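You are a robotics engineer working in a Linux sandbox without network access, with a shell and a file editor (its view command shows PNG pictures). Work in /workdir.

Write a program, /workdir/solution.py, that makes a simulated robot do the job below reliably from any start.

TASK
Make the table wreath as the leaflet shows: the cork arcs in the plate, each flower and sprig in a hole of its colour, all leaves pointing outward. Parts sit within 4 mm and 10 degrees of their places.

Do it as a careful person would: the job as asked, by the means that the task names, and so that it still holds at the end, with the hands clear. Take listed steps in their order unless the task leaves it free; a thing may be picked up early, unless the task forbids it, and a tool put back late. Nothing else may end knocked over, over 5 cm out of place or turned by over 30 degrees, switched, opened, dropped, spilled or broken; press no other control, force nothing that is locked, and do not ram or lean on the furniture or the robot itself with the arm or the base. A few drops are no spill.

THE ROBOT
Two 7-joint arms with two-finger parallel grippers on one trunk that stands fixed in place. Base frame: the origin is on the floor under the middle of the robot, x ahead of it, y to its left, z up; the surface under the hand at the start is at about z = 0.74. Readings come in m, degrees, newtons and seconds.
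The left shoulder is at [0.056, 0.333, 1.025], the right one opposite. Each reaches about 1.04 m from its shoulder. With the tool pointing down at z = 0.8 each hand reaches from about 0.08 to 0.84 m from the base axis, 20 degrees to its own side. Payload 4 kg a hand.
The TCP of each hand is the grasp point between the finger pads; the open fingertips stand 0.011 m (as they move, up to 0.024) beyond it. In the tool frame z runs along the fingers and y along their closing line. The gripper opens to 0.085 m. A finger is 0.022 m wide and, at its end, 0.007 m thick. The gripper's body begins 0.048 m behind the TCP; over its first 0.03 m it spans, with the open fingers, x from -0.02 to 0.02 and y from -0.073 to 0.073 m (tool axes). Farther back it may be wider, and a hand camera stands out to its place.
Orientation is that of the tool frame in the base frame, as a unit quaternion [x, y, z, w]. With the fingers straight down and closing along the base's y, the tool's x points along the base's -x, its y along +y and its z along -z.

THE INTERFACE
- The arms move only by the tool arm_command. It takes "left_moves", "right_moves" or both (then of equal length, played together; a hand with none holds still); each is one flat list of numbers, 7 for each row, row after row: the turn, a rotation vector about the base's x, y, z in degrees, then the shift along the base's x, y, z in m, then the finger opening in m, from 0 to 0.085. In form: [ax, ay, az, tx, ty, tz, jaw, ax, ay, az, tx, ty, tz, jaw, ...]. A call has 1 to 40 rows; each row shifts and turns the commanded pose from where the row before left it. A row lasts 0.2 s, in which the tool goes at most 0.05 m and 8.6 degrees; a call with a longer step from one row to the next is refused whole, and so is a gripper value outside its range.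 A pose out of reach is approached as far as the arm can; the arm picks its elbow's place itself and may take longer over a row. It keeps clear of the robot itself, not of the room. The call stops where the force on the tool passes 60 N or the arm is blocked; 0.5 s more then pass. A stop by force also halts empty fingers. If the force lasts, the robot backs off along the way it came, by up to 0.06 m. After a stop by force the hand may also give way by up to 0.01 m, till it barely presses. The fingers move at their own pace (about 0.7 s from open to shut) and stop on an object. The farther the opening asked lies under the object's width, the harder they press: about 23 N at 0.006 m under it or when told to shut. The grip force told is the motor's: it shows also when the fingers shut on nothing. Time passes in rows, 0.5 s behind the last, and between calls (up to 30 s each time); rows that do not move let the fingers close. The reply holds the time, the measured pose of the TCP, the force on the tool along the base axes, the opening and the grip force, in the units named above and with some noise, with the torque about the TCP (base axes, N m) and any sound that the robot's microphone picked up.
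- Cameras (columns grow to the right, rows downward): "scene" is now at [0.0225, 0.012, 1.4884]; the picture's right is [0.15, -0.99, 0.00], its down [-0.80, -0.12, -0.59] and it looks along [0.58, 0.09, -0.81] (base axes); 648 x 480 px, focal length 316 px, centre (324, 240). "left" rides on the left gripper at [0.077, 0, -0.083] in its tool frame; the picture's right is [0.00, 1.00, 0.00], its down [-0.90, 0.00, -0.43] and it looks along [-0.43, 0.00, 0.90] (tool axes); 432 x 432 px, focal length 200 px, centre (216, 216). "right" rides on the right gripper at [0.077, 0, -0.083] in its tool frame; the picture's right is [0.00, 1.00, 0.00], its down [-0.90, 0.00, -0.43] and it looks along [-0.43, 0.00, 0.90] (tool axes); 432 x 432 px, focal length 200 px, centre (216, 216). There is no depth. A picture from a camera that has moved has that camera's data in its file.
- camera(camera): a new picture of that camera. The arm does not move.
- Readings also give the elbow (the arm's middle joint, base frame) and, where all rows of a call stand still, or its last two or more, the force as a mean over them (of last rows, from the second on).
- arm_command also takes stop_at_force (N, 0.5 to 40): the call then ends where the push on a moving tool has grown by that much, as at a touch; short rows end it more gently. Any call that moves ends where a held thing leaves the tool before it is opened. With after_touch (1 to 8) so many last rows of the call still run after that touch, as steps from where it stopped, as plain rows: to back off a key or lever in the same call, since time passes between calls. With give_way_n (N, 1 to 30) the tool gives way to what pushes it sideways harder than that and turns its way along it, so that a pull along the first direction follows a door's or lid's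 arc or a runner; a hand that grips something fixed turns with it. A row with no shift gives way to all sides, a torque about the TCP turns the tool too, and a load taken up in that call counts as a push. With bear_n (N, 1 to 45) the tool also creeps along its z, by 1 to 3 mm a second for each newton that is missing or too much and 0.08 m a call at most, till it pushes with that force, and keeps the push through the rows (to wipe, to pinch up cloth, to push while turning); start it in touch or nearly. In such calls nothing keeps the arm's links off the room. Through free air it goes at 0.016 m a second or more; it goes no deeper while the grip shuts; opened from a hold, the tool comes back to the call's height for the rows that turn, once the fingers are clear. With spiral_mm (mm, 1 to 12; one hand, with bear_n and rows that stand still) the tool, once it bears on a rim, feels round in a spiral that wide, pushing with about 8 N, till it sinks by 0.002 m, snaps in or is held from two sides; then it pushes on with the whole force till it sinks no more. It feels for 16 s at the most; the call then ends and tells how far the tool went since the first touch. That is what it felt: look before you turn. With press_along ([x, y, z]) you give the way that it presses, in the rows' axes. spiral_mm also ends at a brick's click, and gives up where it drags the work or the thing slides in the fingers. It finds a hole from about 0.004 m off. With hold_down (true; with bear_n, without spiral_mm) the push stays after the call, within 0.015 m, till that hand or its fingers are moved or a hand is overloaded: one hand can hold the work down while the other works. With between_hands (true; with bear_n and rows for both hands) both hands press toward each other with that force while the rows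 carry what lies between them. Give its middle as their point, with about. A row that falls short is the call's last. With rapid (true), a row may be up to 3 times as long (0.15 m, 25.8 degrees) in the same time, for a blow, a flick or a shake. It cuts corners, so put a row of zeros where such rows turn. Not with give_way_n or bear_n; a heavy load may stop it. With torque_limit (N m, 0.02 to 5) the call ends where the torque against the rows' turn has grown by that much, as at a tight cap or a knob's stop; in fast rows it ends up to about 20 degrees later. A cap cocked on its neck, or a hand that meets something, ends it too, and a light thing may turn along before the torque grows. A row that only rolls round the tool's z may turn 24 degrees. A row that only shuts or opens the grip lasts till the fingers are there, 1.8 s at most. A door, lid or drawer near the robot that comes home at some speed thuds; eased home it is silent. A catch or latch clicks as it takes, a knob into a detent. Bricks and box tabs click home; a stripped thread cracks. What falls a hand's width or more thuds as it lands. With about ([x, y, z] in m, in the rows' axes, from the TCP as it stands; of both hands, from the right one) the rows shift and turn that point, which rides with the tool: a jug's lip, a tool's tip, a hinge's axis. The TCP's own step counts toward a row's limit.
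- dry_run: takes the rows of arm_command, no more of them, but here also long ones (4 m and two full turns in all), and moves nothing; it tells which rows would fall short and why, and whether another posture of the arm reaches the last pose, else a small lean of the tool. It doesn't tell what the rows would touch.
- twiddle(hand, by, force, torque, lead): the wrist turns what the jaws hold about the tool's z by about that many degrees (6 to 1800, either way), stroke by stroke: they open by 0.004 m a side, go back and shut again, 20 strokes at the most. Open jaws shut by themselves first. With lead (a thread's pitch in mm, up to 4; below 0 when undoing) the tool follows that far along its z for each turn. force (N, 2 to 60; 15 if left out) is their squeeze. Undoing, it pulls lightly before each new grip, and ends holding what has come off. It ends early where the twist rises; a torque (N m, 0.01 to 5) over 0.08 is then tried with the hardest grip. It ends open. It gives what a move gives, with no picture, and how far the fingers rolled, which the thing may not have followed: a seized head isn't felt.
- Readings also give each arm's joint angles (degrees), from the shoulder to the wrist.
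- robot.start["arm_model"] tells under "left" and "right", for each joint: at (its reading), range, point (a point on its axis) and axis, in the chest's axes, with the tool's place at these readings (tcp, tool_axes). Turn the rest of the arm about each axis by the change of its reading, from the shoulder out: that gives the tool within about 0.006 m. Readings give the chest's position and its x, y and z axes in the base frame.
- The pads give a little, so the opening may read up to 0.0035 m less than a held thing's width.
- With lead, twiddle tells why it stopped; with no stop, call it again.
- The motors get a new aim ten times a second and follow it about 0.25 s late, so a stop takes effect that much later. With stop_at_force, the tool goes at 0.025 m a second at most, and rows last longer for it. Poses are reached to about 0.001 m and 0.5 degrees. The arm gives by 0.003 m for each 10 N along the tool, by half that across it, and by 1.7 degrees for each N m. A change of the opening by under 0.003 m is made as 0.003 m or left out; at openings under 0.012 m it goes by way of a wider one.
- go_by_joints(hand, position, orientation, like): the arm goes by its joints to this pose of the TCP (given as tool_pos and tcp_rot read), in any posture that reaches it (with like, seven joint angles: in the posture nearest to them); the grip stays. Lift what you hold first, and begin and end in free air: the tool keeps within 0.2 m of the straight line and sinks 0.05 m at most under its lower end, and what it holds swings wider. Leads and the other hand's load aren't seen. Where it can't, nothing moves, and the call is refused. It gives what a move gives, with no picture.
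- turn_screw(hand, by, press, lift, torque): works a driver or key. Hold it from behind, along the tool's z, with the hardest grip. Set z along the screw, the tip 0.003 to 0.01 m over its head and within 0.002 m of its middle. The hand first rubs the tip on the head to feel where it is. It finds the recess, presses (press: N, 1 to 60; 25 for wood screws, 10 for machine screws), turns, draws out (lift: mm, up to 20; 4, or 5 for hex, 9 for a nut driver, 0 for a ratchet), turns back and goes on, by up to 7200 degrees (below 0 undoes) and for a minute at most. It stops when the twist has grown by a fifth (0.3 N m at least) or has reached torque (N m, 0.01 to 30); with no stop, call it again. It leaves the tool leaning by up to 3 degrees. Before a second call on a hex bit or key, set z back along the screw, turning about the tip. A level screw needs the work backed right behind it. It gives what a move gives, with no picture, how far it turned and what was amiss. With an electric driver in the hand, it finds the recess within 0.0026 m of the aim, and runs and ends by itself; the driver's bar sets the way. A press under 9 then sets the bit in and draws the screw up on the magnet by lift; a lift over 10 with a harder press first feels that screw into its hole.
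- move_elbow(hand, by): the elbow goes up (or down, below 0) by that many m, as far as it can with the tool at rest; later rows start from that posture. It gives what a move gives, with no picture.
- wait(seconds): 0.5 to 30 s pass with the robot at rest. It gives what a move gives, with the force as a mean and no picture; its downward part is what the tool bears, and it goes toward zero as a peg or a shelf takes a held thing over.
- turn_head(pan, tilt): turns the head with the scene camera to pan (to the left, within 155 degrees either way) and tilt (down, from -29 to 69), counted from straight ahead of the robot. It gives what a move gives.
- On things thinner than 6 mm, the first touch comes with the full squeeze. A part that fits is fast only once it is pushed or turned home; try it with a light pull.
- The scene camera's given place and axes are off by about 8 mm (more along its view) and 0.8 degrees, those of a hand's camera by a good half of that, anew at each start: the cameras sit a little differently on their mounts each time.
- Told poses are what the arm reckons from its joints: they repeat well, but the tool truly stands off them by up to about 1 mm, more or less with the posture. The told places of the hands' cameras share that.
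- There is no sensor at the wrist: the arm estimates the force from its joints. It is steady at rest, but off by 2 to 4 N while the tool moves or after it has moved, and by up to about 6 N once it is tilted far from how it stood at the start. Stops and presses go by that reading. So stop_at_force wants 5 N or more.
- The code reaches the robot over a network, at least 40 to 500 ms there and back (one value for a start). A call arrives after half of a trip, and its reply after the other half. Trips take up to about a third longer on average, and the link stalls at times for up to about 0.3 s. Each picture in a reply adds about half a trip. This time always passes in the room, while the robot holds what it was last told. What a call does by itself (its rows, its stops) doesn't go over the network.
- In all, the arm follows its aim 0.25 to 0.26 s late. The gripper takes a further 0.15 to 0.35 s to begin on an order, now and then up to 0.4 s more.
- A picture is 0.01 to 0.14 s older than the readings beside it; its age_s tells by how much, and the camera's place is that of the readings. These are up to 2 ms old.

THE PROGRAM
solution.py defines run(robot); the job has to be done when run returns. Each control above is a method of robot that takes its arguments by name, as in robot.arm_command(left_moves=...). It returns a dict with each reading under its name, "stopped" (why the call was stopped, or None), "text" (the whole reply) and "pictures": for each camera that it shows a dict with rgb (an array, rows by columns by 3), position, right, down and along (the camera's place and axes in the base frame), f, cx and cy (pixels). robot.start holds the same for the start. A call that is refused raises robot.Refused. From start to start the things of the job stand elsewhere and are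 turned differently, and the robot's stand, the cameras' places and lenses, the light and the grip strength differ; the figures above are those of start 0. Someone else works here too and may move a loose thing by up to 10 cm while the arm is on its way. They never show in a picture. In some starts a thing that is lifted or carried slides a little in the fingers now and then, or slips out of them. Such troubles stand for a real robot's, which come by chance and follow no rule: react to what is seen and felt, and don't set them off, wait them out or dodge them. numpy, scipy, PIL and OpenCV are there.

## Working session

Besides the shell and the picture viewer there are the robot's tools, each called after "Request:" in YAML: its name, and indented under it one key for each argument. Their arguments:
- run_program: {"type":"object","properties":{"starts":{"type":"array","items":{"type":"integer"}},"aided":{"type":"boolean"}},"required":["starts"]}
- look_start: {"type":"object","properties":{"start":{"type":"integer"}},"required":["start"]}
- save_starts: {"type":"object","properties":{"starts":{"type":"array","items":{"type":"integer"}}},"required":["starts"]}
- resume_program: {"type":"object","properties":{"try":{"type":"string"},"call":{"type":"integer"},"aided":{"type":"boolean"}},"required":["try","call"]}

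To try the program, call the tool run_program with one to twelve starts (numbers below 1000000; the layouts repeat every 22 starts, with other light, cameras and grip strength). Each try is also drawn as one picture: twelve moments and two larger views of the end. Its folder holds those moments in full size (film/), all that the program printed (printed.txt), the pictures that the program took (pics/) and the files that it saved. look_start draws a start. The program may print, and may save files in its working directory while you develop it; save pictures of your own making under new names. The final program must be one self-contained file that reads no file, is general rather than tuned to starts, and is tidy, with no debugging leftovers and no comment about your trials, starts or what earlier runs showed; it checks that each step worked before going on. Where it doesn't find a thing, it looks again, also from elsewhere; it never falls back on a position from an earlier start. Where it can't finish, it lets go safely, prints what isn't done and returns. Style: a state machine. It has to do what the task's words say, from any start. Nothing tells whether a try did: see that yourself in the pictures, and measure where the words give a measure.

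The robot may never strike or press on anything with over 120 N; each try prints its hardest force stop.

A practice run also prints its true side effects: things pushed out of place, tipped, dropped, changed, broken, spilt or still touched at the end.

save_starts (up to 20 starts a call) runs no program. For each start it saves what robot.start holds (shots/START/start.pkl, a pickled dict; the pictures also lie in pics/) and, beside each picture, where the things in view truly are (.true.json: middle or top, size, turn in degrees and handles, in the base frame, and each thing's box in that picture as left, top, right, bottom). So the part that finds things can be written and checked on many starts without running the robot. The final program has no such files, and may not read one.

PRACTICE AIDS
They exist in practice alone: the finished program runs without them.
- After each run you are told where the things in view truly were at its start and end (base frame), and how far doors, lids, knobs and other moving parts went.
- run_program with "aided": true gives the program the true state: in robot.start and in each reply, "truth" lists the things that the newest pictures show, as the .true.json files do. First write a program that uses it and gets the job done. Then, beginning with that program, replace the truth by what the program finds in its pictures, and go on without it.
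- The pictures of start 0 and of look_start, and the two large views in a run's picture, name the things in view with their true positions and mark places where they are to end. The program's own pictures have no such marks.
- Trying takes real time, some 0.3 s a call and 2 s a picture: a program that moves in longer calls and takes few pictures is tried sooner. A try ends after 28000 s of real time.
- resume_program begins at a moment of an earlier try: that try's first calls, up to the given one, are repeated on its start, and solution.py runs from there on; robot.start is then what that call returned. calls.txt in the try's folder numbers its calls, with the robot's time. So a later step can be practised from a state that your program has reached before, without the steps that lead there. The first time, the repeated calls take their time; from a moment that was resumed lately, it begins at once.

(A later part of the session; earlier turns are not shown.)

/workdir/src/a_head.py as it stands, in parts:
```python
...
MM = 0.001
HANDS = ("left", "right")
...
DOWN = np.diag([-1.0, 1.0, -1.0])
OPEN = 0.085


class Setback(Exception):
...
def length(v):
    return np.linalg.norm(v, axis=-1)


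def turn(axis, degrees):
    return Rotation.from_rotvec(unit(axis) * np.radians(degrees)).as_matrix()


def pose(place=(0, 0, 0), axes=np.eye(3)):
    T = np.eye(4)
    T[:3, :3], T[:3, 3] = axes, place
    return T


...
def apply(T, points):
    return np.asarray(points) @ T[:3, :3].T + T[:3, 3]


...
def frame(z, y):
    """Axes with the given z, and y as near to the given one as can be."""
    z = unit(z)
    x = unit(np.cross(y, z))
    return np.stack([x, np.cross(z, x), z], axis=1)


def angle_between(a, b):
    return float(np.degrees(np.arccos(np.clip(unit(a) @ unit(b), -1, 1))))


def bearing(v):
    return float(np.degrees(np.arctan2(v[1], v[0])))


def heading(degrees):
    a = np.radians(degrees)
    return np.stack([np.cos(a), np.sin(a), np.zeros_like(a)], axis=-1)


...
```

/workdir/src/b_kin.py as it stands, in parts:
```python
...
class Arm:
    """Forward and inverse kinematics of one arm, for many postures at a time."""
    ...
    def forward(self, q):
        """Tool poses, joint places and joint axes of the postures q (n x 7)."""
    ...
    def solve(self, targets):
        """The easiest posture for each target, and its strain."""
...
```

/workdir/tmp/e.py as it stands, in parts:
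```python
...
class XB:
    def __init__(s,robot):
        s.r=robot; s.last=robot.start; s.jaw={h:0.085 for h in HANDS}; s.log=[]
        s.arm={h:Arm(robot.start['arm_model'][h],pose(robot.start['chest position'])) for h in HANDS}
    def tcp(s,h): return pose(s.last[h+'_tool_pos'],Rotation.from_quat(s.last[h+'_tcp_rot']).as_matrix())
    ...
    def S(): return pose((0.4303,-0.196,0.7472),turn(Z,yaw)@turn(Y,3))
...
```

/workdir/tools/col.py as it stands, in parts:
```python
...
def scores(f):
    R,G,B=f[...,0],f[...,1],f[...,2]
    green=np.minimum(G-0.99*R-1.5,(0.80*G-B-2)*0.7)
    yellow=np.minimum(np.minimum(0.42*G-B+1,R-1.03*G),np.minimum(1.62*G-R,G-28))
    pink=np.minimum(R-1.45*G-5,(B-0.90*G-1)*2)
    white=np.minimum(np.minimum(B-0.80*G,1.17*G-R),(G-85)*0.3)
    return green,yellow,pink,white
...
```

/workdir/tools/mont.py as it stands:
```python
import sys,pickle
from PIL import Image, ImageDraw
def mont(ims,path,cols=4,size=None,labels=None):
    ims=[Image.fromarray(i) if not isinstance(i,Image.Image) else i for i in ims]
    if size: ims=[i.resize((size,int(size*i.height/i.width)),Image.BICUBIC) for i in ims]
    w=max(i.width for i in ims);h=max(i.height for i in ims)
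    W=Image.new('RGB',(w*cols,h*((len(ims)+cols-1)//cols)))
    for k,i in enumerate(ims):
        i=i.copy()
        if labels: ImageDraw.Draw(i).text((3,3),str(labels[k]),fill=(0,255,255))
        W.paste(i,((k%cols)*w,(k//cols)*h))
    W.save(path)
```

View /workdir/tmp/a.png

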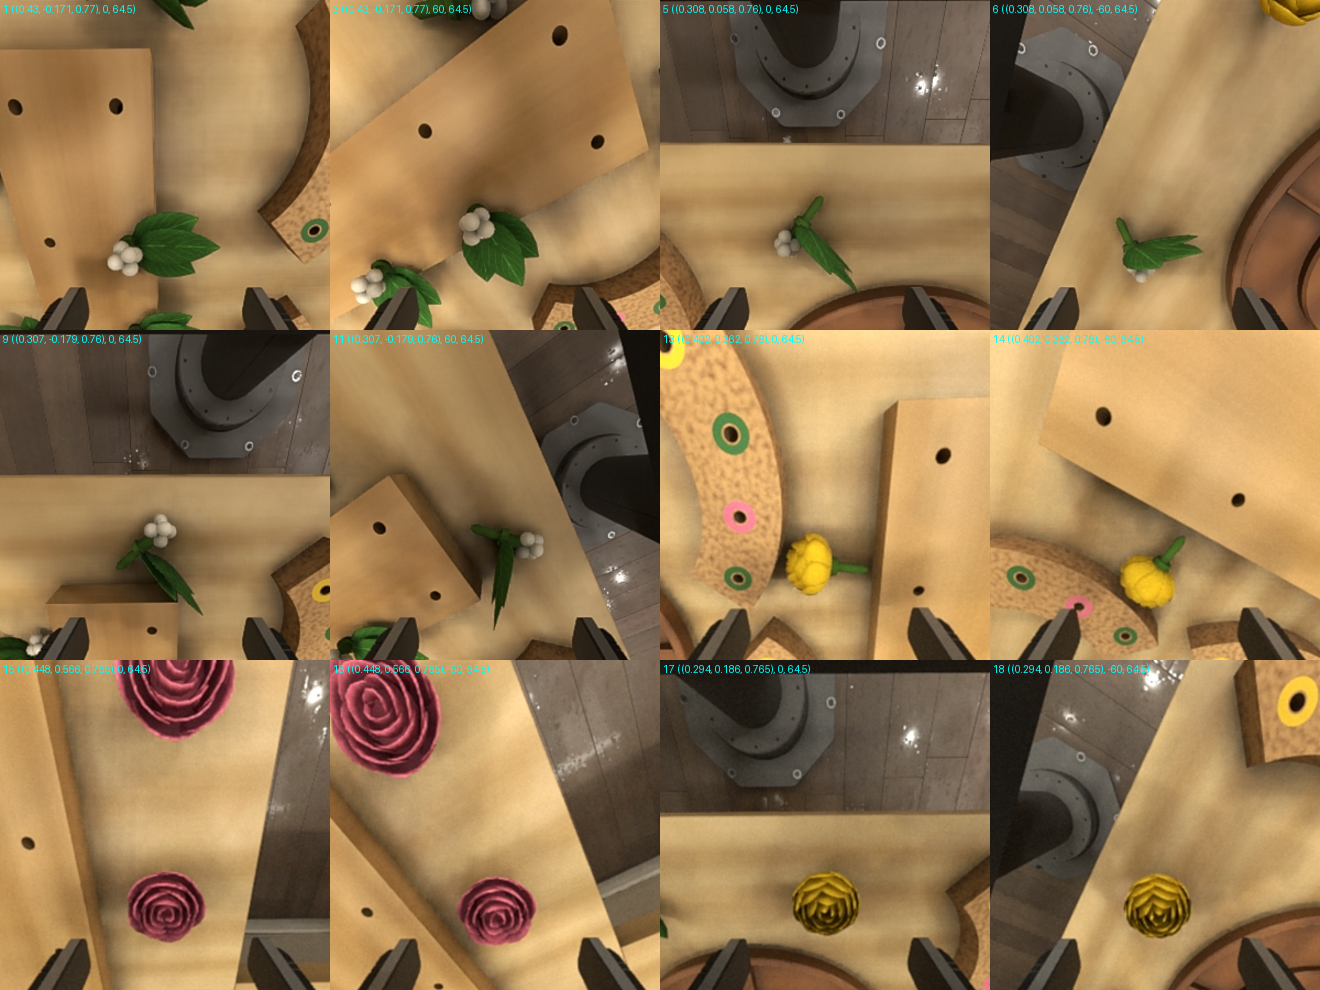

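```bash
cd /workdir
cat > src/c_vision.py <<'E'

# ---------------------------------------------------------------- pictures

TABLE_TINT = np.array([1.217, 1.0, 0.684])


def colour_scores(rgb):
    """For each colour of the job a picture that is positive where a pixel has that colour."""
    R, G, B = np.moveaxis(rgb, -1, 0)
    return {
        "green": np.minimum(G - 0.99 * R - 1.5, 0.7 * (0.80 * G - B - 2)),
        "yellow": np.minimum.reduce([0.36 * G - B - 2, R - 1.03 * G, 1.55 * G - R, G - 28]),
        "pink": np.minimum(R - 1.45 * G - 5, 2 * (B - 0.90 * G - 1)),
        "white": np.minimum.reduce([B - 0.80 * G, 1.17 * G - R, 0.3 * (G - 85)]),
        "plate": np.minimum.reduce([R - 1.42 * G, 0.88 * G - B, B - 0.36 * G, R - 25]),
    }


class View:
    """A picture with the pose of its camera (x to the right, y down, z along the view)."""

    def __init__(self, camera, picture, correction, gain):
        self.camera, self.f = camera, picture["f"]
        self.centre = np.array([picture["cx"], picture["cy"]]) - 0.5
        axes = Rotation.from_matrix(np.stack([picture["right"], picture["down"], picture["along"]], 1))
        self.told = pose(picture["position"], axes.as_matrix())
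        self.pose = self.told @ correction
        self.rgb = picture["rgb"].astype(np.float32) * np.float32(gain)
        self.blocked = np.zeros(self.rgb.shape[:2], np.uint8)
        self.scores = colour_scores(cv2.GaussianBlur(self.rgb, (0, 0), 0.6))

    @property
    def eye(self):
        return self.pose[:3, 3]

    def project(self, points):
        """Pixels and depths of points."""
        local = (np.asarray(points) - self.eye) @ self.pose[:3, :3]
        depth = np.maximum(local[..., 2], MM)
        return self.centre + self.f * local[..., :2] / depth[..., None], depth

    def on_level(self, pixels, z):
        """Where the rays through pixels meet the height z."""
        flat = (np.asarray(pixels, float) - self.centre) / self.f
        rays = np.concatenate([flat, np.ones_like(flat[..., :1])], -1) @ self.pose[:3, :3].T
        return self.eye + rays * (z - self.eye[2]) / np.minimum(rays[..., 2:], -1e-3)

    def sample(self, image, points, outside=0.0):
        return sample(image, self.project(points)[0], outside)

    def sees(self, points):
        return self.sample(self.blocked, points, outside=1) == 0

    def block(self, points):
        """Marks the outline of these points as hidden."""
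        pixels, depth = self.project(points)
        if depth.max() > 5 * MM:
            cv2.fillConvexPoly(self.blocked, cv2.convexHull(np.clip(pixels, -2e4, 2e4).astype(np.int32)), 1)


def sample(image, pixels, outside=0.0):
    """An image's values between its pixels."""
    flat = np.clip(pixels, -1e4, 1e4).astype(np.float32).reshape(-1, 2)
    grid = np.concatenate([flat, np.zeros((-len(flat) % 256, 2), np.float32)]).reshape(-1, 256, 2)
    values = cv2.remap(image, grid, None, cv2.INTER_LINEAR, borderValue=(outside,) * 3)
    return values.reshape(-1, *image.shape[2:])[:len(flat)].reshape(pixels.shape[:-1] + image.shape[2:])


def level_grid(xs, ys, z):
    return np.stack(np.broadcast_arrays(np.asarray(xs)[:, None], np.asarray(ys)[None, :], z), -1)


def white_balance(view):
    """The gains that give the table its known tint."""
    top = level_grid(np.linspace(0.3, 0.7, 60), np.linspace(-0.35, 0.45, 120), TABLE).reshape(-1, 3)
    seen = view.sample(view.rgb, top[view.sees(top)]) + 1
    wood = seen[(seen[:, 1] > np.percentile(seen[:, 1], 35)) & (seen[:, 2] < 0.92 * seen[:, 0])]
    return TABLE_TINT / np.median(wood / wood[:, 1:2], 0)


def find_edges(view, image, points, outward, reach, step):
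    """How far outward from the points the image falls most steeply, and by how much it falls there."""
    offsets = np.arange(-reach, reach + step / 2, step)
    along = points[:, None] + offsets[:, None] * outward[:, None]
    profile = view.sample(image, along)
    fall = cv2.GaussianBlur(profile[:, :-4] - profile[:, 4:], (5, 1), 0)
    rows, peak = np.arange(len(points)), fall[:, 1:-1].argmax(1) + 1
    before, top, after = (fall[rows, peak + k] for k in (-1, 0, 1))
    between = np.clip(0.5 * (after - before) / np.maximum(2 * top - before - after, 1e-6), -1, 1)
    return offsets[peak + 2] + step * between, top * view.sees(along).all(1)


def fit_circle(offsets, outward, usable, slack):
    """The shift and growth of a circle that explain its edge offsets, and the edges that agree."""
    design = np.column_stack([outward[:, :2], np.ones(len(outward))])
    weight = usable.astype(float)
    for scale in (4, 3, 2, 1.5, 1, 1):
        fit = np.linalg.solve(design.T * weight @ design + np.diag([0.05, 0.05, 0.5]), design.T @ (weight * offsets))
        miss = np.abs(offsets - design @ fit)
        weight = usable / (1 + (miss / (scale * slack)) ** 2) ** 2
    return np.append(fit[:2], 0), fit[2], usable & (miss < 1.5 * slack)


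RING_RADIUS = {"green": 7.9 * MM, "pink": 8.55 * MM, "yellow": 8.3 * MM}
RING_CONTRAST = {"green": (-1.0, 0.8, 0.0), "pink": (0.3, -1.0, 0.9), "yellow": (0.0, 0.8, -1.0)}


def measure_ring(view, colour, guess):
    """The middle of the coloured ring round a hole, or None where it does not show well."""
    image = view.rgb @ np.float32(RING_CONTRAST[colour])
    outward, middle = heading(np.arange(0, 360, 7.5)), np.array(guess, float)
    pixel = length(middle - view.eye) / view.f
    for reach in (5 * MM, 3 * MM, 2.5 * MM):
        offsets, fall = find_edges(view, image, middle + RING_RADIUS[colour] * outward, outward,
                                   reach + pixel, 0.35 * pixel)
        shift, growth, good = fit_circle(offsets, outward, fall > max(5.0, 0.3 * np.median(fall)), 0.4 * pixel)
        middle += shift
    round_enough = good.mean() > 0.55 and length(outward[good].mean(0)) < 0.5
    return middle if round_enough and abs(growth) < 0.7 * MM + 0.3 * pixel else None
E
cat > src/a_z_const.py <<'E'
E
rm src/a_z_const.py
python3 - <<'E'
import re
s=open('/workdir/src/a_head.py').read()
s=s.replace("OPEN = 0.085\n","OPEN = 0.085\nTABLE = 0.74\n")
open('/workdir/src/a_head.py','w').write(s)
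E
cat > tools/L.py <<'E'
import glob,sys,pickle,numpy as np
sys.path.insert(0,'/workdir/tools')
for _f in sorted(glob.glob('/workdir/src/[a-z]_*.py')):
    exec(compile(open(_f).read(),_f,'exec'),globals())
from mont import mont
np.set_printoptions(precision=4,suppress=True,linewidth=170)
def start(s): return pickle.load(open(f'/workdir/shots/{s}/start.pkl','rb'))
def log(run): return pickle.load(open(glob.glob(f'/workdir/runs/{run}*/log.pkl')[0],'rb'))
E
cat exp/e5.py | head -40; python3 - <<'E'
import sys; sys.path.insert(0,'/workdir/tools')
from L import *
Lg=log('008')
for i,l in enumerate(Lg[:26]): print(i,l[0],l[1],l[3][l[1]+'_tool_pos'],np.round(l[3][l[1]+'_joint angles']))
print(pickle.load(open('/workdir/tmp/cal0.pkl','rb')))
E
```

```text
def run(robot):
    b=XB(robot); h='right'; t0=time.time()
    b.swing('left',pose((0.35,0.4,0.98),DOWN))
    yaw=90.
    def G(psi,z=0.031): return pose((0,0,z+tipz(0.018)),frame(-Z,heading(90.+psi)))
    def S(): return pose((0.4303,-0.196,0.7472),turn(Z,yaw)@turn(Y,3))
    b.swing(h,shifted(S()@G(0),0.05*Z)); b.grip(h,0.032)
    for psi in [0,4,8,12,16,20,24,30,36,45,60,75,90]:
        if psi==36: b.swing(h,shifted(S()@G(psi-180+180),0.02*Z))
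        b.line(h,S()@G(psi)); b.grip(h,0.0); o1=b.last[h+'_opening']; b.by(h,(0,0,0.008)); b.by(h,(0.0,0,-0.007),extra=5); o2=b.last[h+'_opening']; b.grip(h,0.032)
        o=robot.camera(camera=h); t=min([t for t in o['truth'] if 'sprig' in t['name']],key=lambda t:np.hypot(t['centre'][0]-.43,t['centre'][1]+.196))
        print('RES psi',psi,'open',o1,o2,'yaw',yaw,'->',t['yaw'],'psi after',psi+yaw-t['yaw'],t['tilt']); yaw=t['yaw']
    b.by(h,(0,0,0.1)); b.grip(h,0.085); print('real',time.time()-t0)
    for h,c,sg in [('right',(0.47,-0.075,0.764),-1),('left',(0.44,0.32,0.764),1)]:
        for az,el,d,roll in [(0,64.5,0.26,0),(60*sg,90,0.21,0),(120*sg,65,0.22,0),(180*sg,80,0.22,0),(240*sg,65,0.24,0),(-50*sg,35,0.3,0),(-90*sg,35,0.28,0),(-90*sg,45,0.28,180),(-70*sg,45,0.26,90),(-110*sg,45,0.26,-90),(0,40,0.28,0),(0,80,0.3,0)]:
            b.swing(h,look_from(c,d,az,el,roll)); b.shot(h,('cal',az,el))
        b.swing(h,pose([0.35,sg*0.42,0.98],DOWN))
    print('real',time.time()-t0,b.last['t'])
0 ('cal', 0, 64.5) right [0.4349, -0.075, 0.9155] [  5.  35. -46.  96.  28.  62. 120.]
1 ('cal', -60, 90) right [0.4872, -0.1039, 0.8658] [-12.  47. -42.  90.   5.  56.  96.]
2 ('cal', -120, 65) right [0.4785, -0.0603, 0.8797] [ 16.  38. -27.  90.  19.  56.  11.]
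3 ('cal', -180, 80) right [0.4566, -0.0745, 0.8801] [ 16.  30. -32. 109.  42.  41. -75.]
4 ('cal', -240, 65) right [0.4829, -0.0976, 0.8979] [  12.   35.  -27.   92.   18.   58. -104.]
5 ('cal', 50, 35) right [0.3809, -0.1812, 0.901] [-52.  39. -88. 139.  77.  27. 138.]
6 ('cal', 90, 35) right [0.4698, -0.1962, 0.8902] [-28.  34. -37. 109. -15.  42. -82.]
7 ('cal', 90, 45) right [0.4698, -0.2198, 0.8616] [-56.  71. -51. 105. -22.  49. 127.]
8 ('cal', 70, 45) right [0.4648, -0.1874, 0.8708] [-49.  72. -74. 100.  21.  54. 150.]
9 ('cal', 110, 45) right [0.4755, -0.1877, 0.8711] [-45.  47. -45. 120. -46.  27.  63.]
10 ('cal', 0, 40) right [0.3601, -0.0753, 0.9002] [ 24.  21. -40. 125.  58.  42.  73.]
11 ('cal', 0, 80) right [0.4692, -0.0751, 0.9586] [  5.  45. -45.  70.  20.  87. 133.]
12 ('cal', 0, 64.5) left [0.405, 0.3198, 0.9156] [-41.  25. -58. 115.  26.  54. 150.]
13 ('cal', 60, 90) left [0.4572, 0.3486, 0.8653] [-41.  44. -41.  95.   7.  64. 121.]
14 ('cal', 120, 65) left [0.4484, 0.3051, 0.879] [-24.  29. -37. 111.  22.  48.  35.]
15 ('cal', 180, 80) left [0.4268, 0.3205, 0.8797] [-32.  19. -42. 129.  36.  25. -38.]
16 ('cal', 240, 65) left [0.453, 0.3413, 0.8977] [-25.  25. -32. 109.  18.  50. -76.]
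17 ('cal', -50, 35) left [0.3512, 0.4262, 0.9015] [-74.  19. -33. 130. -31.  41. -62.]
18 ('cal', -90, 35) left [0.4397, 0.4409, 0.8892] [-44.  35. -15.  99. -18.  64. -48.]
19 ('cal', -90, 45) left [0.4396, 0.4651, 0.862] [-68.  71. -39.  77. -15.  88. 132.]
20 ('cal', -70, 45) left [0.3721, 0.4094, 0.8712] [-109.   74.  -85.  142.   75.   24.  -56.]
21 ('cal', -110, 45) left [0.5085, 0.4092, 0.8711] [ -26.   69.  -24.   45.    1.  115. -142.]
22 ('cal', 0, 40) left [0.3414, 0.3265, 0.898] [ -36.   -0.  -30.  146.  -20.   15. -154.]
23 ('cal', 0, 80) left [0.4397, 0.3202, 0.9582] [-34.  38. -58.  91.  26.  84. 151.]
{'right': array([-0.0004, -0.005 , -0.002 ,  0.0015, -0.0007, -0.0005]), 'left': array([-0.0027,  0.0002,  0.0002, -0.0035,  0.0041,  0.0095])}
```

```bash
cd /workdir && cat > src/b_tool.py <<'E'

# ---------------------------------------------------------------- the gripper's shape

CAMERA_MOUNT = pose((0.0768, 0, -0.0833), frame((-0.4305, 0, 0.9026), (-0.9026, 0, -0.4305)))
CORNERS = np.array(list(itertools.product((-1.0, 1.0), repeat=3)))


def tip_reach(opening):
    """How far the fingertips stand beyond the TCP."""
    return np.sqrt(0.057 ** 2 - ((opening - 0.013) / 2) ** 2) - 0.0328


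def gripper_boxes(opening, narrowest=None):
    """Middles and half sizes of boxes in the tool frame that hold the gripper as it closes down to `narrowest`."""
    narrowest = opening if narrowest is None else narrowest
    inner, outer, tip = narrowest / 2 / MM, opening / 2 / MM, tip_reach(narrowest) / MM
    rear = tip_reach(opening) / MM
    finger = [(-11, 11, inner, outer + 7.5, rear - 8, tip),
              (-11, 11, inner, outer + 12.5, rear - 39, tip - 7),
              (-19.5, 19.5, inner, outer + 31, rear - 58, tip - 39),
              (-19.5, 19.5, inner / 2, min(outer + 50, 76), rear - 76, tip - 58),
              (-19.5, 19.5, 0, min(outer + 62, 77), -100, tip - 74)]
    mirrored = [(x0, x1, -y1, -y0, z0, z1) for x0, x1, y0, y1, z0, z1 in finger]
    body = [(-20, 20, -30, 30, -80, -50), (-38, 38, -40, 40, -160, -78), (-56, -30, -25, 25, -124, -82),
            (30, 100, -19, 19, -125, -80), (30, 87, -46, 46, -180, -128), (-38, 38, -38, 38, -330, -160)]
    limits = np.array(finger + mirrored + body).reshape(-1, 3, 2) * MM
    return limits.mean(2), (limits[..., 1] - limits[..., 0]) / 2


def box_corners(boxes):
    return boxes[0][:, None] + boxes[1][:, None] * CORNERS


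def box_edges(boxes):
    """Balls of no size along the edges of the boxes, closer together on the small ones."""
    points = []
    for corners, half in zip(box_corners(boxes), boxes[1]):
        for a, b in itertools.combinations(corners, 2):
            if np.count_nonzero(a != b) == 1:
                points.append(np.linspace(a, b, 2 + int(length(a - b) / np.clip(half.min(), 4 * MM, 20 * MM))))
    return np.pad(np.concatenate(points), ((0, 0), (0, 1)))


def moved_balls(T, balls):
    return np.column_stack([apply(T, balls[:, :3]), balls[:, 3]])


def clearance(tool, boxes, balls, enough=0.02):
    """The gap between the gripper at the pose `tool` and balls (x, y, z, radius), counted up to `enough`."""
    local = ((balls[:, :3] - tool[:3, 3]) @ tool[:3, :3]).astype(np.float32)
    low, high = (boxes[0] - boxes[1]).min(0), (boxes[0] + boxes[1]).max(0)
    near = ((local > low - enough - balls[:, 3:]) & (local < high + enough + balls[:, 3:])).all(1)
    if not near.any():
        return enough
    beyond = np.abs(local[near, None] - boxes[0].astype(np.float32)) - boxes[1].astype(np.float32)
    gaps = np.sqrt((np.maximum(beyond, 0) ** 2).sum(2)) + np.minimum(beyond.max(2), 0)
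    return min(enough, float((gaps.min(1) - balls[near, 3]).min()))


def headroom(tool, boxes):
    """How far the gripper's lowest corner is over the table."""
    return float(apply(tool, box_corners(boxes))[..., 2].min() - TABLE)
E
python3 - <<'E'
import sys; sys.path.insert(0,'/workdir/tools')
from L import *
print(CAMERA_MOUNT)
Lg=log('007'); cal=pickle.load(open('/workdir/tmp/cal0.pkl','rb'))
ims=[];lab=[]
print([(i,l[0],l[1]) for i,l in enumerate(Lg)])
for i in (3,5,6,8,10,20,21,26):
    tag,cam,o,rd=Lg[i]; c=cal[cam]
    v=View(cam,o['pictures'][cam],pose(c[:3],Rotation.from_rotvec(c[3:]).as_matrix()),(1,1,1))
    im=cv2.resize(o['pictures'][cam]['rgb'],None,fx=1,fy=1).copy()
    for h in HANDS:
        T=pose(rd[h+'_tool_pos'],Rotation.from_quat(rd[h+'_tcp_rot']).as_matrix())
        for k,cs in enumerate(box_corners(gripper_boxes(rd[h+'_opening']))):
            if h==cam and k>10: continue
            px,d=v.project(apply(T,cs))
            if d.min()>0.003: cv2.polylines(im,[cv2.convexHull(np.clip(px,-2e3,2e3).astype(np.int32))],True,(0,255,255),1)
    ims.append(im); lab.append(f'{i} {tag}')
mont(ims,'/workdir/tmp/a.png',cols=4,size=380,labels=lab)
E
```

```text
[[ 0.     -0.9026 -0.4305  0.0768]
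 [ 1.      0.      0.      0.    ]
 [ 0.     -0.4305  0.9026 -0.0833]
 [ 0.      0.      0.      1.    ]]
[(0, 'pre', 'right'), (1, 'pinched', 'right'), (2, 'lifted', 'right'), (3, 'station', 'right'), (4, 'above', 'left'), (5, 'near', 'left'), (6, 'near', 'right'), (7, 'around', 'left'), (8, 'around', 'right'), (9, '', 'scene'), (10, 'both', 'right'), (11, 'released', 'right'), (12, 'back', 'right'), (13, 'back', 'left'), (14, 'turned', 'right'), (15, 'over', 'left'), (16, 'in', 'left'), (17, 'out', 'left'), (18, 'pre', 'left'), (19, 'held', 'left'), (20, 'insp', 'right'), (21, 'insp', 'right'), (22, 'over', 'left'), (23, 'out', 'left'), (24, 'pre', 'left'), (25, 'held', 'left'), (26, 'insp', 'right'), (27, 'insp', 'right'), (28, 'over', 'left'), (29, 'out', 'left')]
```

View /workdir/tmp/a.png

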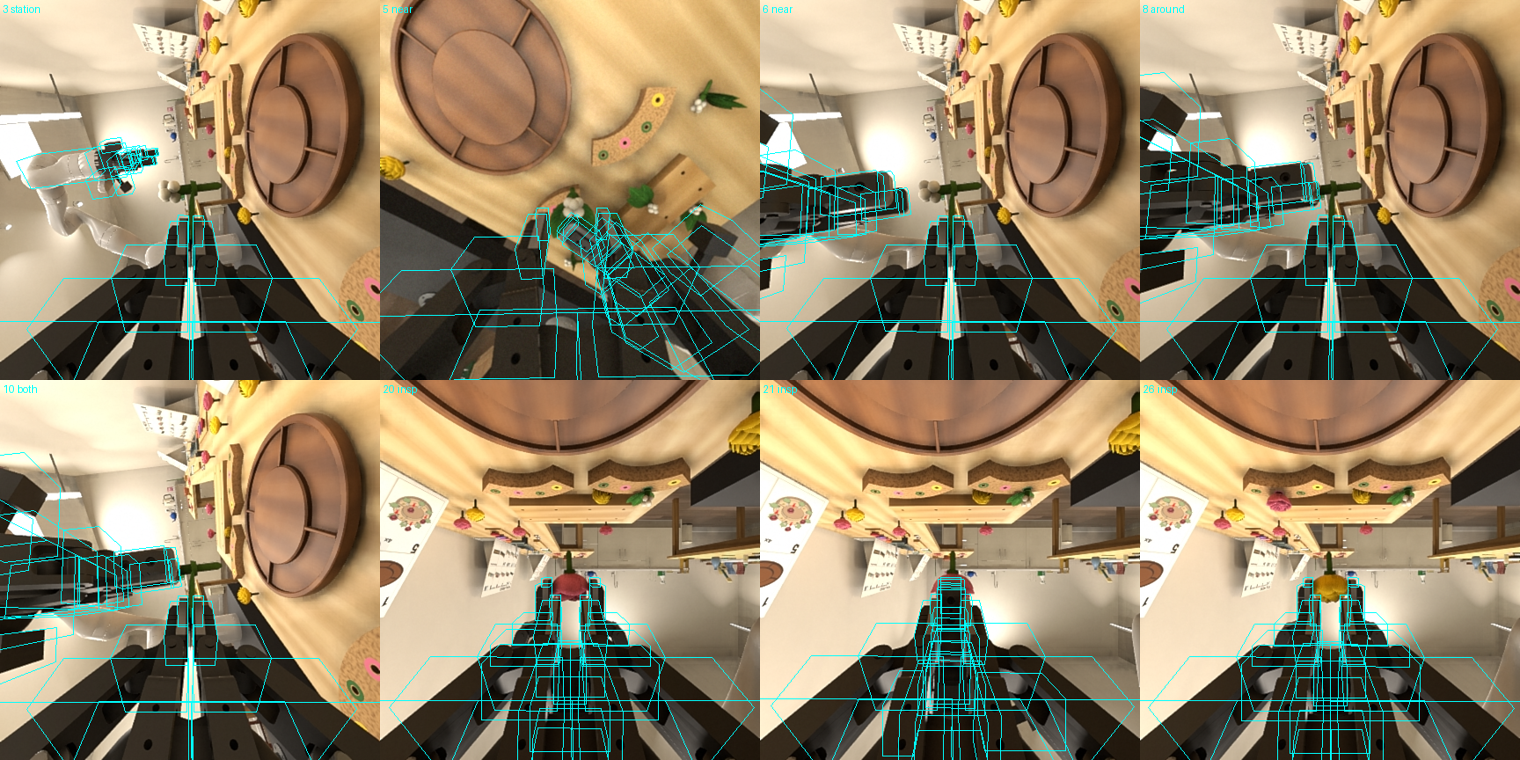

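```bash
cd /workdir && cat > src/d_bench.py <<'E'

# ---------------------------------------------------------------- arcs, plate, racks and leaflet

# An arc's frame has its origin at the centre of its curve, at the height of its top, and x through its middle.
ARC_INNER, ARC_OUTER, ARC_HEIGHT, ARC_HALF_ANGLE = 0.073, 0.115, 0.024, 43.6
ARC_MIDDLE = np.array([0.094, 0, 0])
HOLE_COLOURS = ("green", "pink", "green", "yellow")
HOLES = heading(np.array([-33.75, -11.25, 11.25, 33.75])) * np.array([[0.098], [0.093], [0.098], [0.093]])
PLATE_RADIUS, PLATE_TOP, CORK_TOP = 0.125, TABLE + 0.016, TABLE + 0.032


def flat_pose(place, yaw):
    return pose(place, turn(Z, yaw))


def fit_flat_pose(model, seen):
    """The level pose that lays the model's points best on the seen ones."""
    a, b = model - model.mean(0), seen - seen.mean(0)
    axes = turn(Z, bearing([(a[:, :2] * b[:, :2]).sum(), np.cross(a, b)[:, 2].sum()]))
    return pose(seen.mean(0) - axes @ model.mean(0), axes)


def ring_response(view, colour, middles):
    """How much a ring of that colour stands out at these places, against the brightness round it."""
    spokes = heading(np.arange(0, 360, 45.0))
    inside, outside = (view.sample(view.rgb, middles[..., None, :] + r * spokes) for r in (6.3 * MM, 11 * MM))
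    contrast = np.sort((inside - outside) @ np.float32(RING_CONTRAST[colour]), -1)
    return contrast[..., 1:5].mean(-1) / (np.median(outside[..., 1], -1) + 20)


def blobs(view, mask, z, smallest, largest):
    """The middles, at the height z, of the patches of a mask whose width lies in that range."""
    _, _, stats, middles = cv2.connectedComponentsWithStats((mask & (view.blocked == 0)).astype(np.uint8))
    places = view.on_level(middles[1:], z)
    pixel = view.project(places)[1] / view.f
    widths = pixel * np.sqrt(4 / np.pi * stats[1:, cv2.CC_STAT_AREA])
    return places[(widths > smallest) & (widths < largest) & (pixel < 4 * MM)]


def measure_rings(view, arc):
    """The rings of the arc that show well, by hole number."""
    places = apply(arc, HOLES)
    found = {k: measure_ring(view, HOLE_COLOURS[k], places[k]) for k in np.flatnonzero(view.sees(places))}
    return {k: middle for k, middle in found.items() if middle is not None}


def refit_arc(views, arc):
    """The arc's pose from its rings in these views, or None where too few of them show."""
    rings = [item for view in views for item in measure_rings(view, arc).items()]
    numbers, seen = np.array([k for k, _ in rings], int), np.array([middle for _, middle in rings])
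    while len(set(numbers)) >= 3:
        arc = fit_flat_pose(HOLES[numbers], seen)
        miss = length(apply(arc, HOLES[numbers]) - seen)
        if miss.max() < 2 * MM:
            return arc
        numbers, seen = np.delete(numbers, miss.argmax()), np.delete(seen, miss.argmax(), 0)
    return None


def find_arcs(view, z):
    """The poses of the arcs whose top, at about the height z, shows in one view."""
    arcs = []
    yaws = np.arange(0, 360, 2.0)
    spread = np.array([(HOLES - HOLES[1]) @ turn(Z, yaw).T for yaw in yaws])
    for pink in blobs(view, view.scores["pink"] > 0, z, 8 * MM, 22 * MM):
        responses = np.array([ring_response(view, HOLE_COLOURS[k], pink + spread[:, k]) for k in (0, 2, 3)])
        best = np.clip(responses, 1e-3, 0.3).prod(0).argmax()
        if responses[:, best].min() > 0.03:
            arc = refit_arc([view], fit_flat_pose(HOLES, pink + spread[best]))
            arcs += [] if arc is None else [arc]
    return arcs


def same_arc(a, b, within=0.03):
    return length(apply(a, ARC_MIDDLE) - apply(b, ARC_MIDDLE)) < within and angle_between(a[:3, 0], b[:3, 0]) < 20
E
cat > tmp/t.py <<'E'
import sys,time; sys.path.insert(0,'/workdir/tools')
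from L import *
Lg=log('008'); S=start(0)
arms={h:Arm(S['arm_model'][h],pose(S['chest position'])) for h in HANDS}
def tool(rd,h): return pose(rd[h+'_tool_pos'],Rotation.from_quat(rd[h+'_tcp_rot']).as_matrix())
gain={h:white_balance(View(h,S['pictures'][h],np.eye(4),(1,1,1))) for h in HANDS}; print(gain)
views=[];arcs=[];obs=[]
t0=time.time()
for i,(tag,cam,o,rd) in enumerate(Lg):
    v=View(cam,o['pictures'][cam],np.eye(4),gain[cam])
    for cs in box_corners(gripper_boxes(rd[cam+'_opening']))[:11]: v.block(apply(tool(rd,cam),cs))
    v.q=np.array(rd[cam+'_joint angles']); views.append(v)
    found=find_arcs(v,0.764); n=0
    for a in found:
        k=next((k for k,b in enumerate(arcs) if same_arc(a,b)),None)
        if k is None: k=len(arcs); arcs.append(a)
        for j,m in measure_rings(v,a).items(): obs.append((i,k,j,*v.project(m)[0])); n+=1
    print(i,cam,len(found),n,end=' | ')
print(time.time()-t0,[ (apply(a,ARC_MIDDLE),round(bearing(a[:3,0]))) for a in arcs])
obs=np.array(obs); vi,ai,hi=obs[:,:3].astype(int).T; uv=obs[:,3:]
FK=[arms[v.camera].forward(v.q) for v in views]
def run(mode,sj=0.05,sv=0.3e-3,use=None):
    nA=len(arcs)
    def unpack(x): return x[:12].reshape(2,6),x[12:26].reshape(2,7),x[26:26+3*nA].reshape(-1,3),x[26+3*nA],x[27+3*nA:].reshape(-1,3)
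    def res(x,full=False):
        c,dq,A,z,dv=unpack(x); P=[]
        for i,v in enumerate(views):
            h=HANDS.index(v.camera); T,pl,ax=FK[i]; w=np.radians(dq[h])@ax[0]; s=(np.radians(dq[h])[:,None]*np.cross(ax[0],v.told[:3,3]-pl[0])).sum(0)
            C=v.told@pose(c[h,:3],Rotation.from_rotvec(c[h,3:]).as_matrix())
            P.append(pose(C[:3,3]+s+(dv[i] if 'v' in mode else 0),Rotation.from_rotvec(w).as_matrix()@C[:3,:3]))
        P=np.array(P)[vi]; a=np.radians(A[ai,2]); H=HOLES[hi]
        W=np.stack([A[ai,0]+np.cos(a)*H[:,0]-np.sin(a)*H[:,1],A[ai,1]+np.sin(a)*H[:,0]+np.cos(a)*H[:,1],0*a+z],1)
        l=np.einsum('ni,nij->nj',W-P[:,:3,3],P[:,:3,:3]); e=views[0].centre+np.array([v.f for v in views])[vi,None]*l[:,:2]/l[:,2:]-uv
        if full: return e,l[:,2]
        return np.concatenate([e.ravel()/0.2,c[:,:3].ravel()/0.004,c[:,3:].ravel()/0.008,dq.ravel()/(sj if 'j' in mode else 1e-5),[(z-0.764)/0.002],dv.ravel()/sv])
    x=np.concatenate([np.zeros(26),np.array([[a[0,3],a[1,3],bearing(a[:3,0])] for a in arcs]).ravel(),[0.764],np.zeros(3*len(views) if 'v' in mode else 0)])
    r=least_squares(res,x,loss='soft_l1',x_scale='jac'); c,dq,A,z,dv=unpack(r.x); e,d=res(r.x,True)
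    print(mode,'rms px',np.sqrt((e**2).mean()).round(3),'med',np.median(length(e)).round(3),'z',z.round(5)); print(' c',c[:,:3].ravel()*1e3,np.degrees(c[:,3:]).ravel()); 
    if 'j' in mode: print(' dq',dq.round(3))
    if 'v' in mode: print(' dv rms',(dv*1e3).std(0)); 
    return dv
run('n');run('j');run('j',sj=0.2);dv=run('v',sv=1e-3);print((dv*1e3).round(2).T);run('jv',sv=0.5e-3,sj=0.1)
E
python3 tmp/t.py
```

```text
{'left': array([0.9916, 1.    , 1.0466]), 'right': array([0.9879, 1.    , 1.0154])}
0 right 2 8 | 1 right 1 4 | 2 right 1 4 | 3 right 2 8 | 4 right 1 4 | 5 right 2 8 | 6 right 2 6 | 7 right 1 4 | 8 right 1 4 | 9 right 2 8 | 10 right 2 8 | 11 right 2 8 | 12 left 2 8 | 13 left 1 4 | 14 left 2 7 | 15 left 2 8 | 16 left 1 4 | 17 left 2 8 | 18 left 2 7 | 19 left 2 8 | 20 left 2 8 | 21 left 2 8 | 22 left 2 8 | 23 left 2 8 | 3.1049046516418457 [(array([ 0.3743, -0.063 ,  0.764 ]), 89), (array([ 0.58  , -0.0847,  0.764 ]), -96), (array([0.3508, 0.3159, 0.764 ]), 94), (array([0.5325, 0.3375, 0.764 ]), 96)]
n rms px 0.331 med 0.254 z 0.76436
 c [-3.0507  0.1228  2.9523  0.2742 -4.5995  0.9128] [-0.1851  0.3752 -0.0532  0.226  -0.1699  0.214 ]
j rms px 0.137 med 0.146 z 0.76449
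 c [-2.5569 -0.0052  3.6631  0.2013 -4.3114  0.5515] [-0.1408  0.2556  0.3115  0.2601 -0.1577  0.1226]
 dq [[ 0.003 -0.29   0.096  0.168  0.026 -0.097  0.001]
 [-0.     0.031  0.015  0.008  0.011  0.003 -0.001]]
j rms px 0.136 med 0.143 z 0.76448
 c [-2.562  -0.0086  3.6782  0.1405 -4.2797  0.4741] [-0.1396  0.2577  0.3094  0.2605 -0.1426  0.0881]
 dq [[ 0.045 -0.296  0.098  0.173  0.028 -0.1    0.013]
 [-0.004  0.041  0.022  0.005  0.01   0.007 -0.013]]
v rms px 0.087 med 0.058 z 0.76446
 c [-2.9599  0.2703  3.4711  0.1683 -4.7982  1.1305] [-0.1582  0.3529  0.3417  0.1791 -0.1487  0.0963]
 dv rms [0.2971 0.4658 0.5658]
[[-0.04 -0.04  0.34  0.03 -0.   -0.05 -0.04 -0.11 -0.03 -0.15  0.18 -0.07 -0.05 -0.18  0.54  0.39  0.25 -0.4  -0.27 -0.15 -0.97  0.18  0.11  0.37]
 [-0.04 -0.25 -0.    0.03  0.13  0.35  0.03 -0.08  0.04 -0.2   0.05 -0.03  0.49 -0.07  0.07  0.15  0.42 -0.22  0.01 -0.94 -1.62 -0.35  0.62  0.68]
 [-0.36  0.55  0.13  0.46 -0.06 -0.29  0.05 -0.04 -0.12  0.31 -0.7  -0.18 -0.17  0.06  0.88  0.89  0.67 -1.41 -0.28 -0.37 -1.3   0.54  0.22 -0.15]]
jv rms px 0.082 med 0.05 z 0.7645
 c [-2.6063  0.0067  3.579  -0.036  -4.5472  0.5804] [-0.1625  0.2726  0.3926  0.1901 -0.1057  0.0106]
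 dq [[ 0.001 -0.214  0.119  0.139  0.031 -0.057  0.006]
 [ 0.     0.051  0.03   0.014 -0.001  0.013 -0.002]]
 dv rms [0.1179 0.1382 0.2869]
```

```bash
cd /workdir
cat > tmp/t.py <<'E'
import sys,time; sys.path.insert(0,'/workdir/tools')
from L import *
ims=[]
for s in (0,17):
    S=start(s); im=S['pictures']['scene']['rgb']
    x0,y0=(215,70) if s==0 else (215,25)
    c=cv2.resize(im[y0:y0+135,x0:x0+170],None,fx=4,fy=4,interpolation=cv2.INTER_CUBIC); ims.append(c)
Lg=log('005')
for i in (23,24): ims.append(cv2.resize(Lg[i][2]['pictures'][Lg[i][1]]['rgb'],(540,540)))
mont(ims,'/workdir/tmp/a.png',cols=2)
E
python3 tmp/t.py
```

```text
(no output)
```

View /workdir/tmp/a.png

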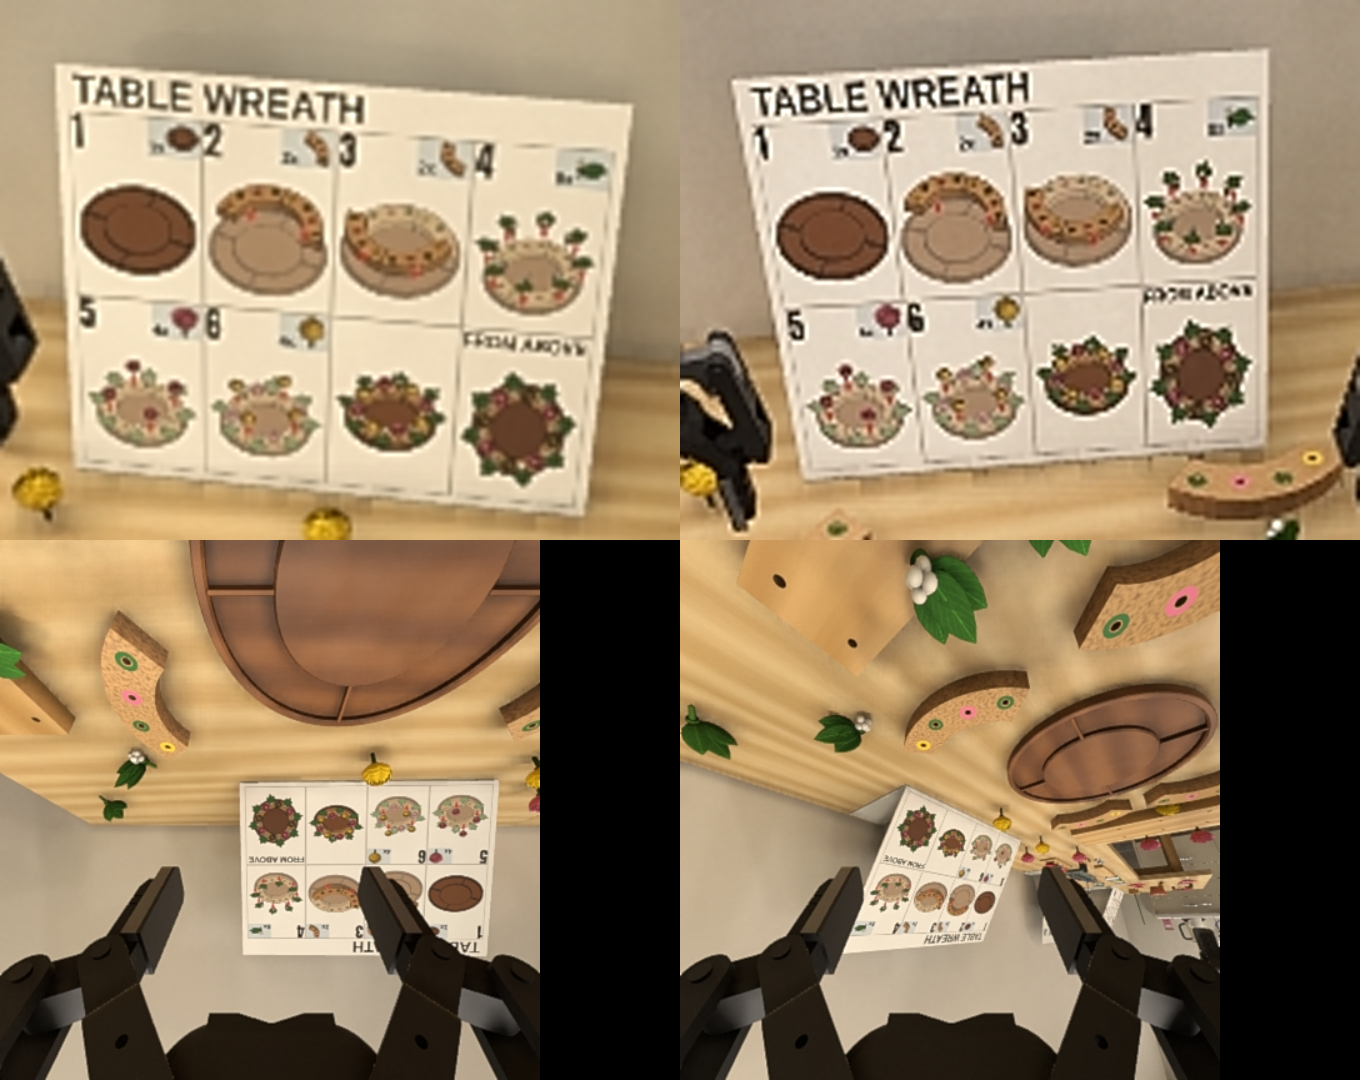

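```bash
cd /workdir && cat > tmp/t.py <<'E'
import sys,time; sys.path.insert(0,'/workdir/tools')
from L import *
for s,off,px in ((0,(215,70),[(56,65),(632,104),(75,468),(584,515)]),(17,(215,25),[(53,80),(588,48),(126,479),(586,447)])):
    v=View('scene',start(s)['pictures']['scene'],np.eye(4),(1,1,1)); uv=np.array(px)/4+off-0.5
    def M(x):
        x0,y0,yaw,w,h,lean=x; a=heading(yaw); b=heading(yaw+90); up=Z*np.cos(np.radians(lean))+a*np.sin(np.radians(lean)); o=np.array([x0,y0,0.742])
        return np.array([o+b*w/2+up*h,o-b*w/2+up*h,o+b*w/2,o-b*w/2])
    r=least_squares(lambda x:(v.project(M(x))[0]-uv).ravel(),[0.8,0,0,.4,.28,20]); print(s,r.x,r.fun.round(2))
Lg=log('005'); cal=pickle.load(open('/workdir/tmp/cal0.pkl','rb')); ims=[]
for i,cy in ((20,-0.22),(21,-0.22),(22,-0.22),(25,0.46),(26,0.46),(27,0.46)):
    tag,cam,o=Lg[i]; c=cal[cam]
    v=View(cam,o['pictures'][cam],pose(c[:3],Rotation.from_rotvec(c[3:]).as_matrix()),(1,1,1))
    g=level_grid(np.arange(0.68,0.28,-0.0005),np.arange(cy+0.1,cy-0.1,-0.0005),0.765)
    im=v.sample(v.rgb,g).clip(0,255).astype(np.uint8); im[::100]//=2; im[:,::100]//=2; ims.append(im)
mont(ims,'/workdir/tmp/a.png',cols=6,size=280)
E
python3 tmp/t.py
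```

```text
0 [ 0.7368  0.2132  1.44    0.424   0.3029 30.972 ] [-0.   -0.04 -0.09  0.03  0.01 -0.02  0.1   0.03]
17 [ 0.8743 -0.0691 -2.3613  0.4207  0.303  30.0528] [ 0.11 -0.23  0.11  0.22 -0.11  0.34 -0.14 -0.33]
```

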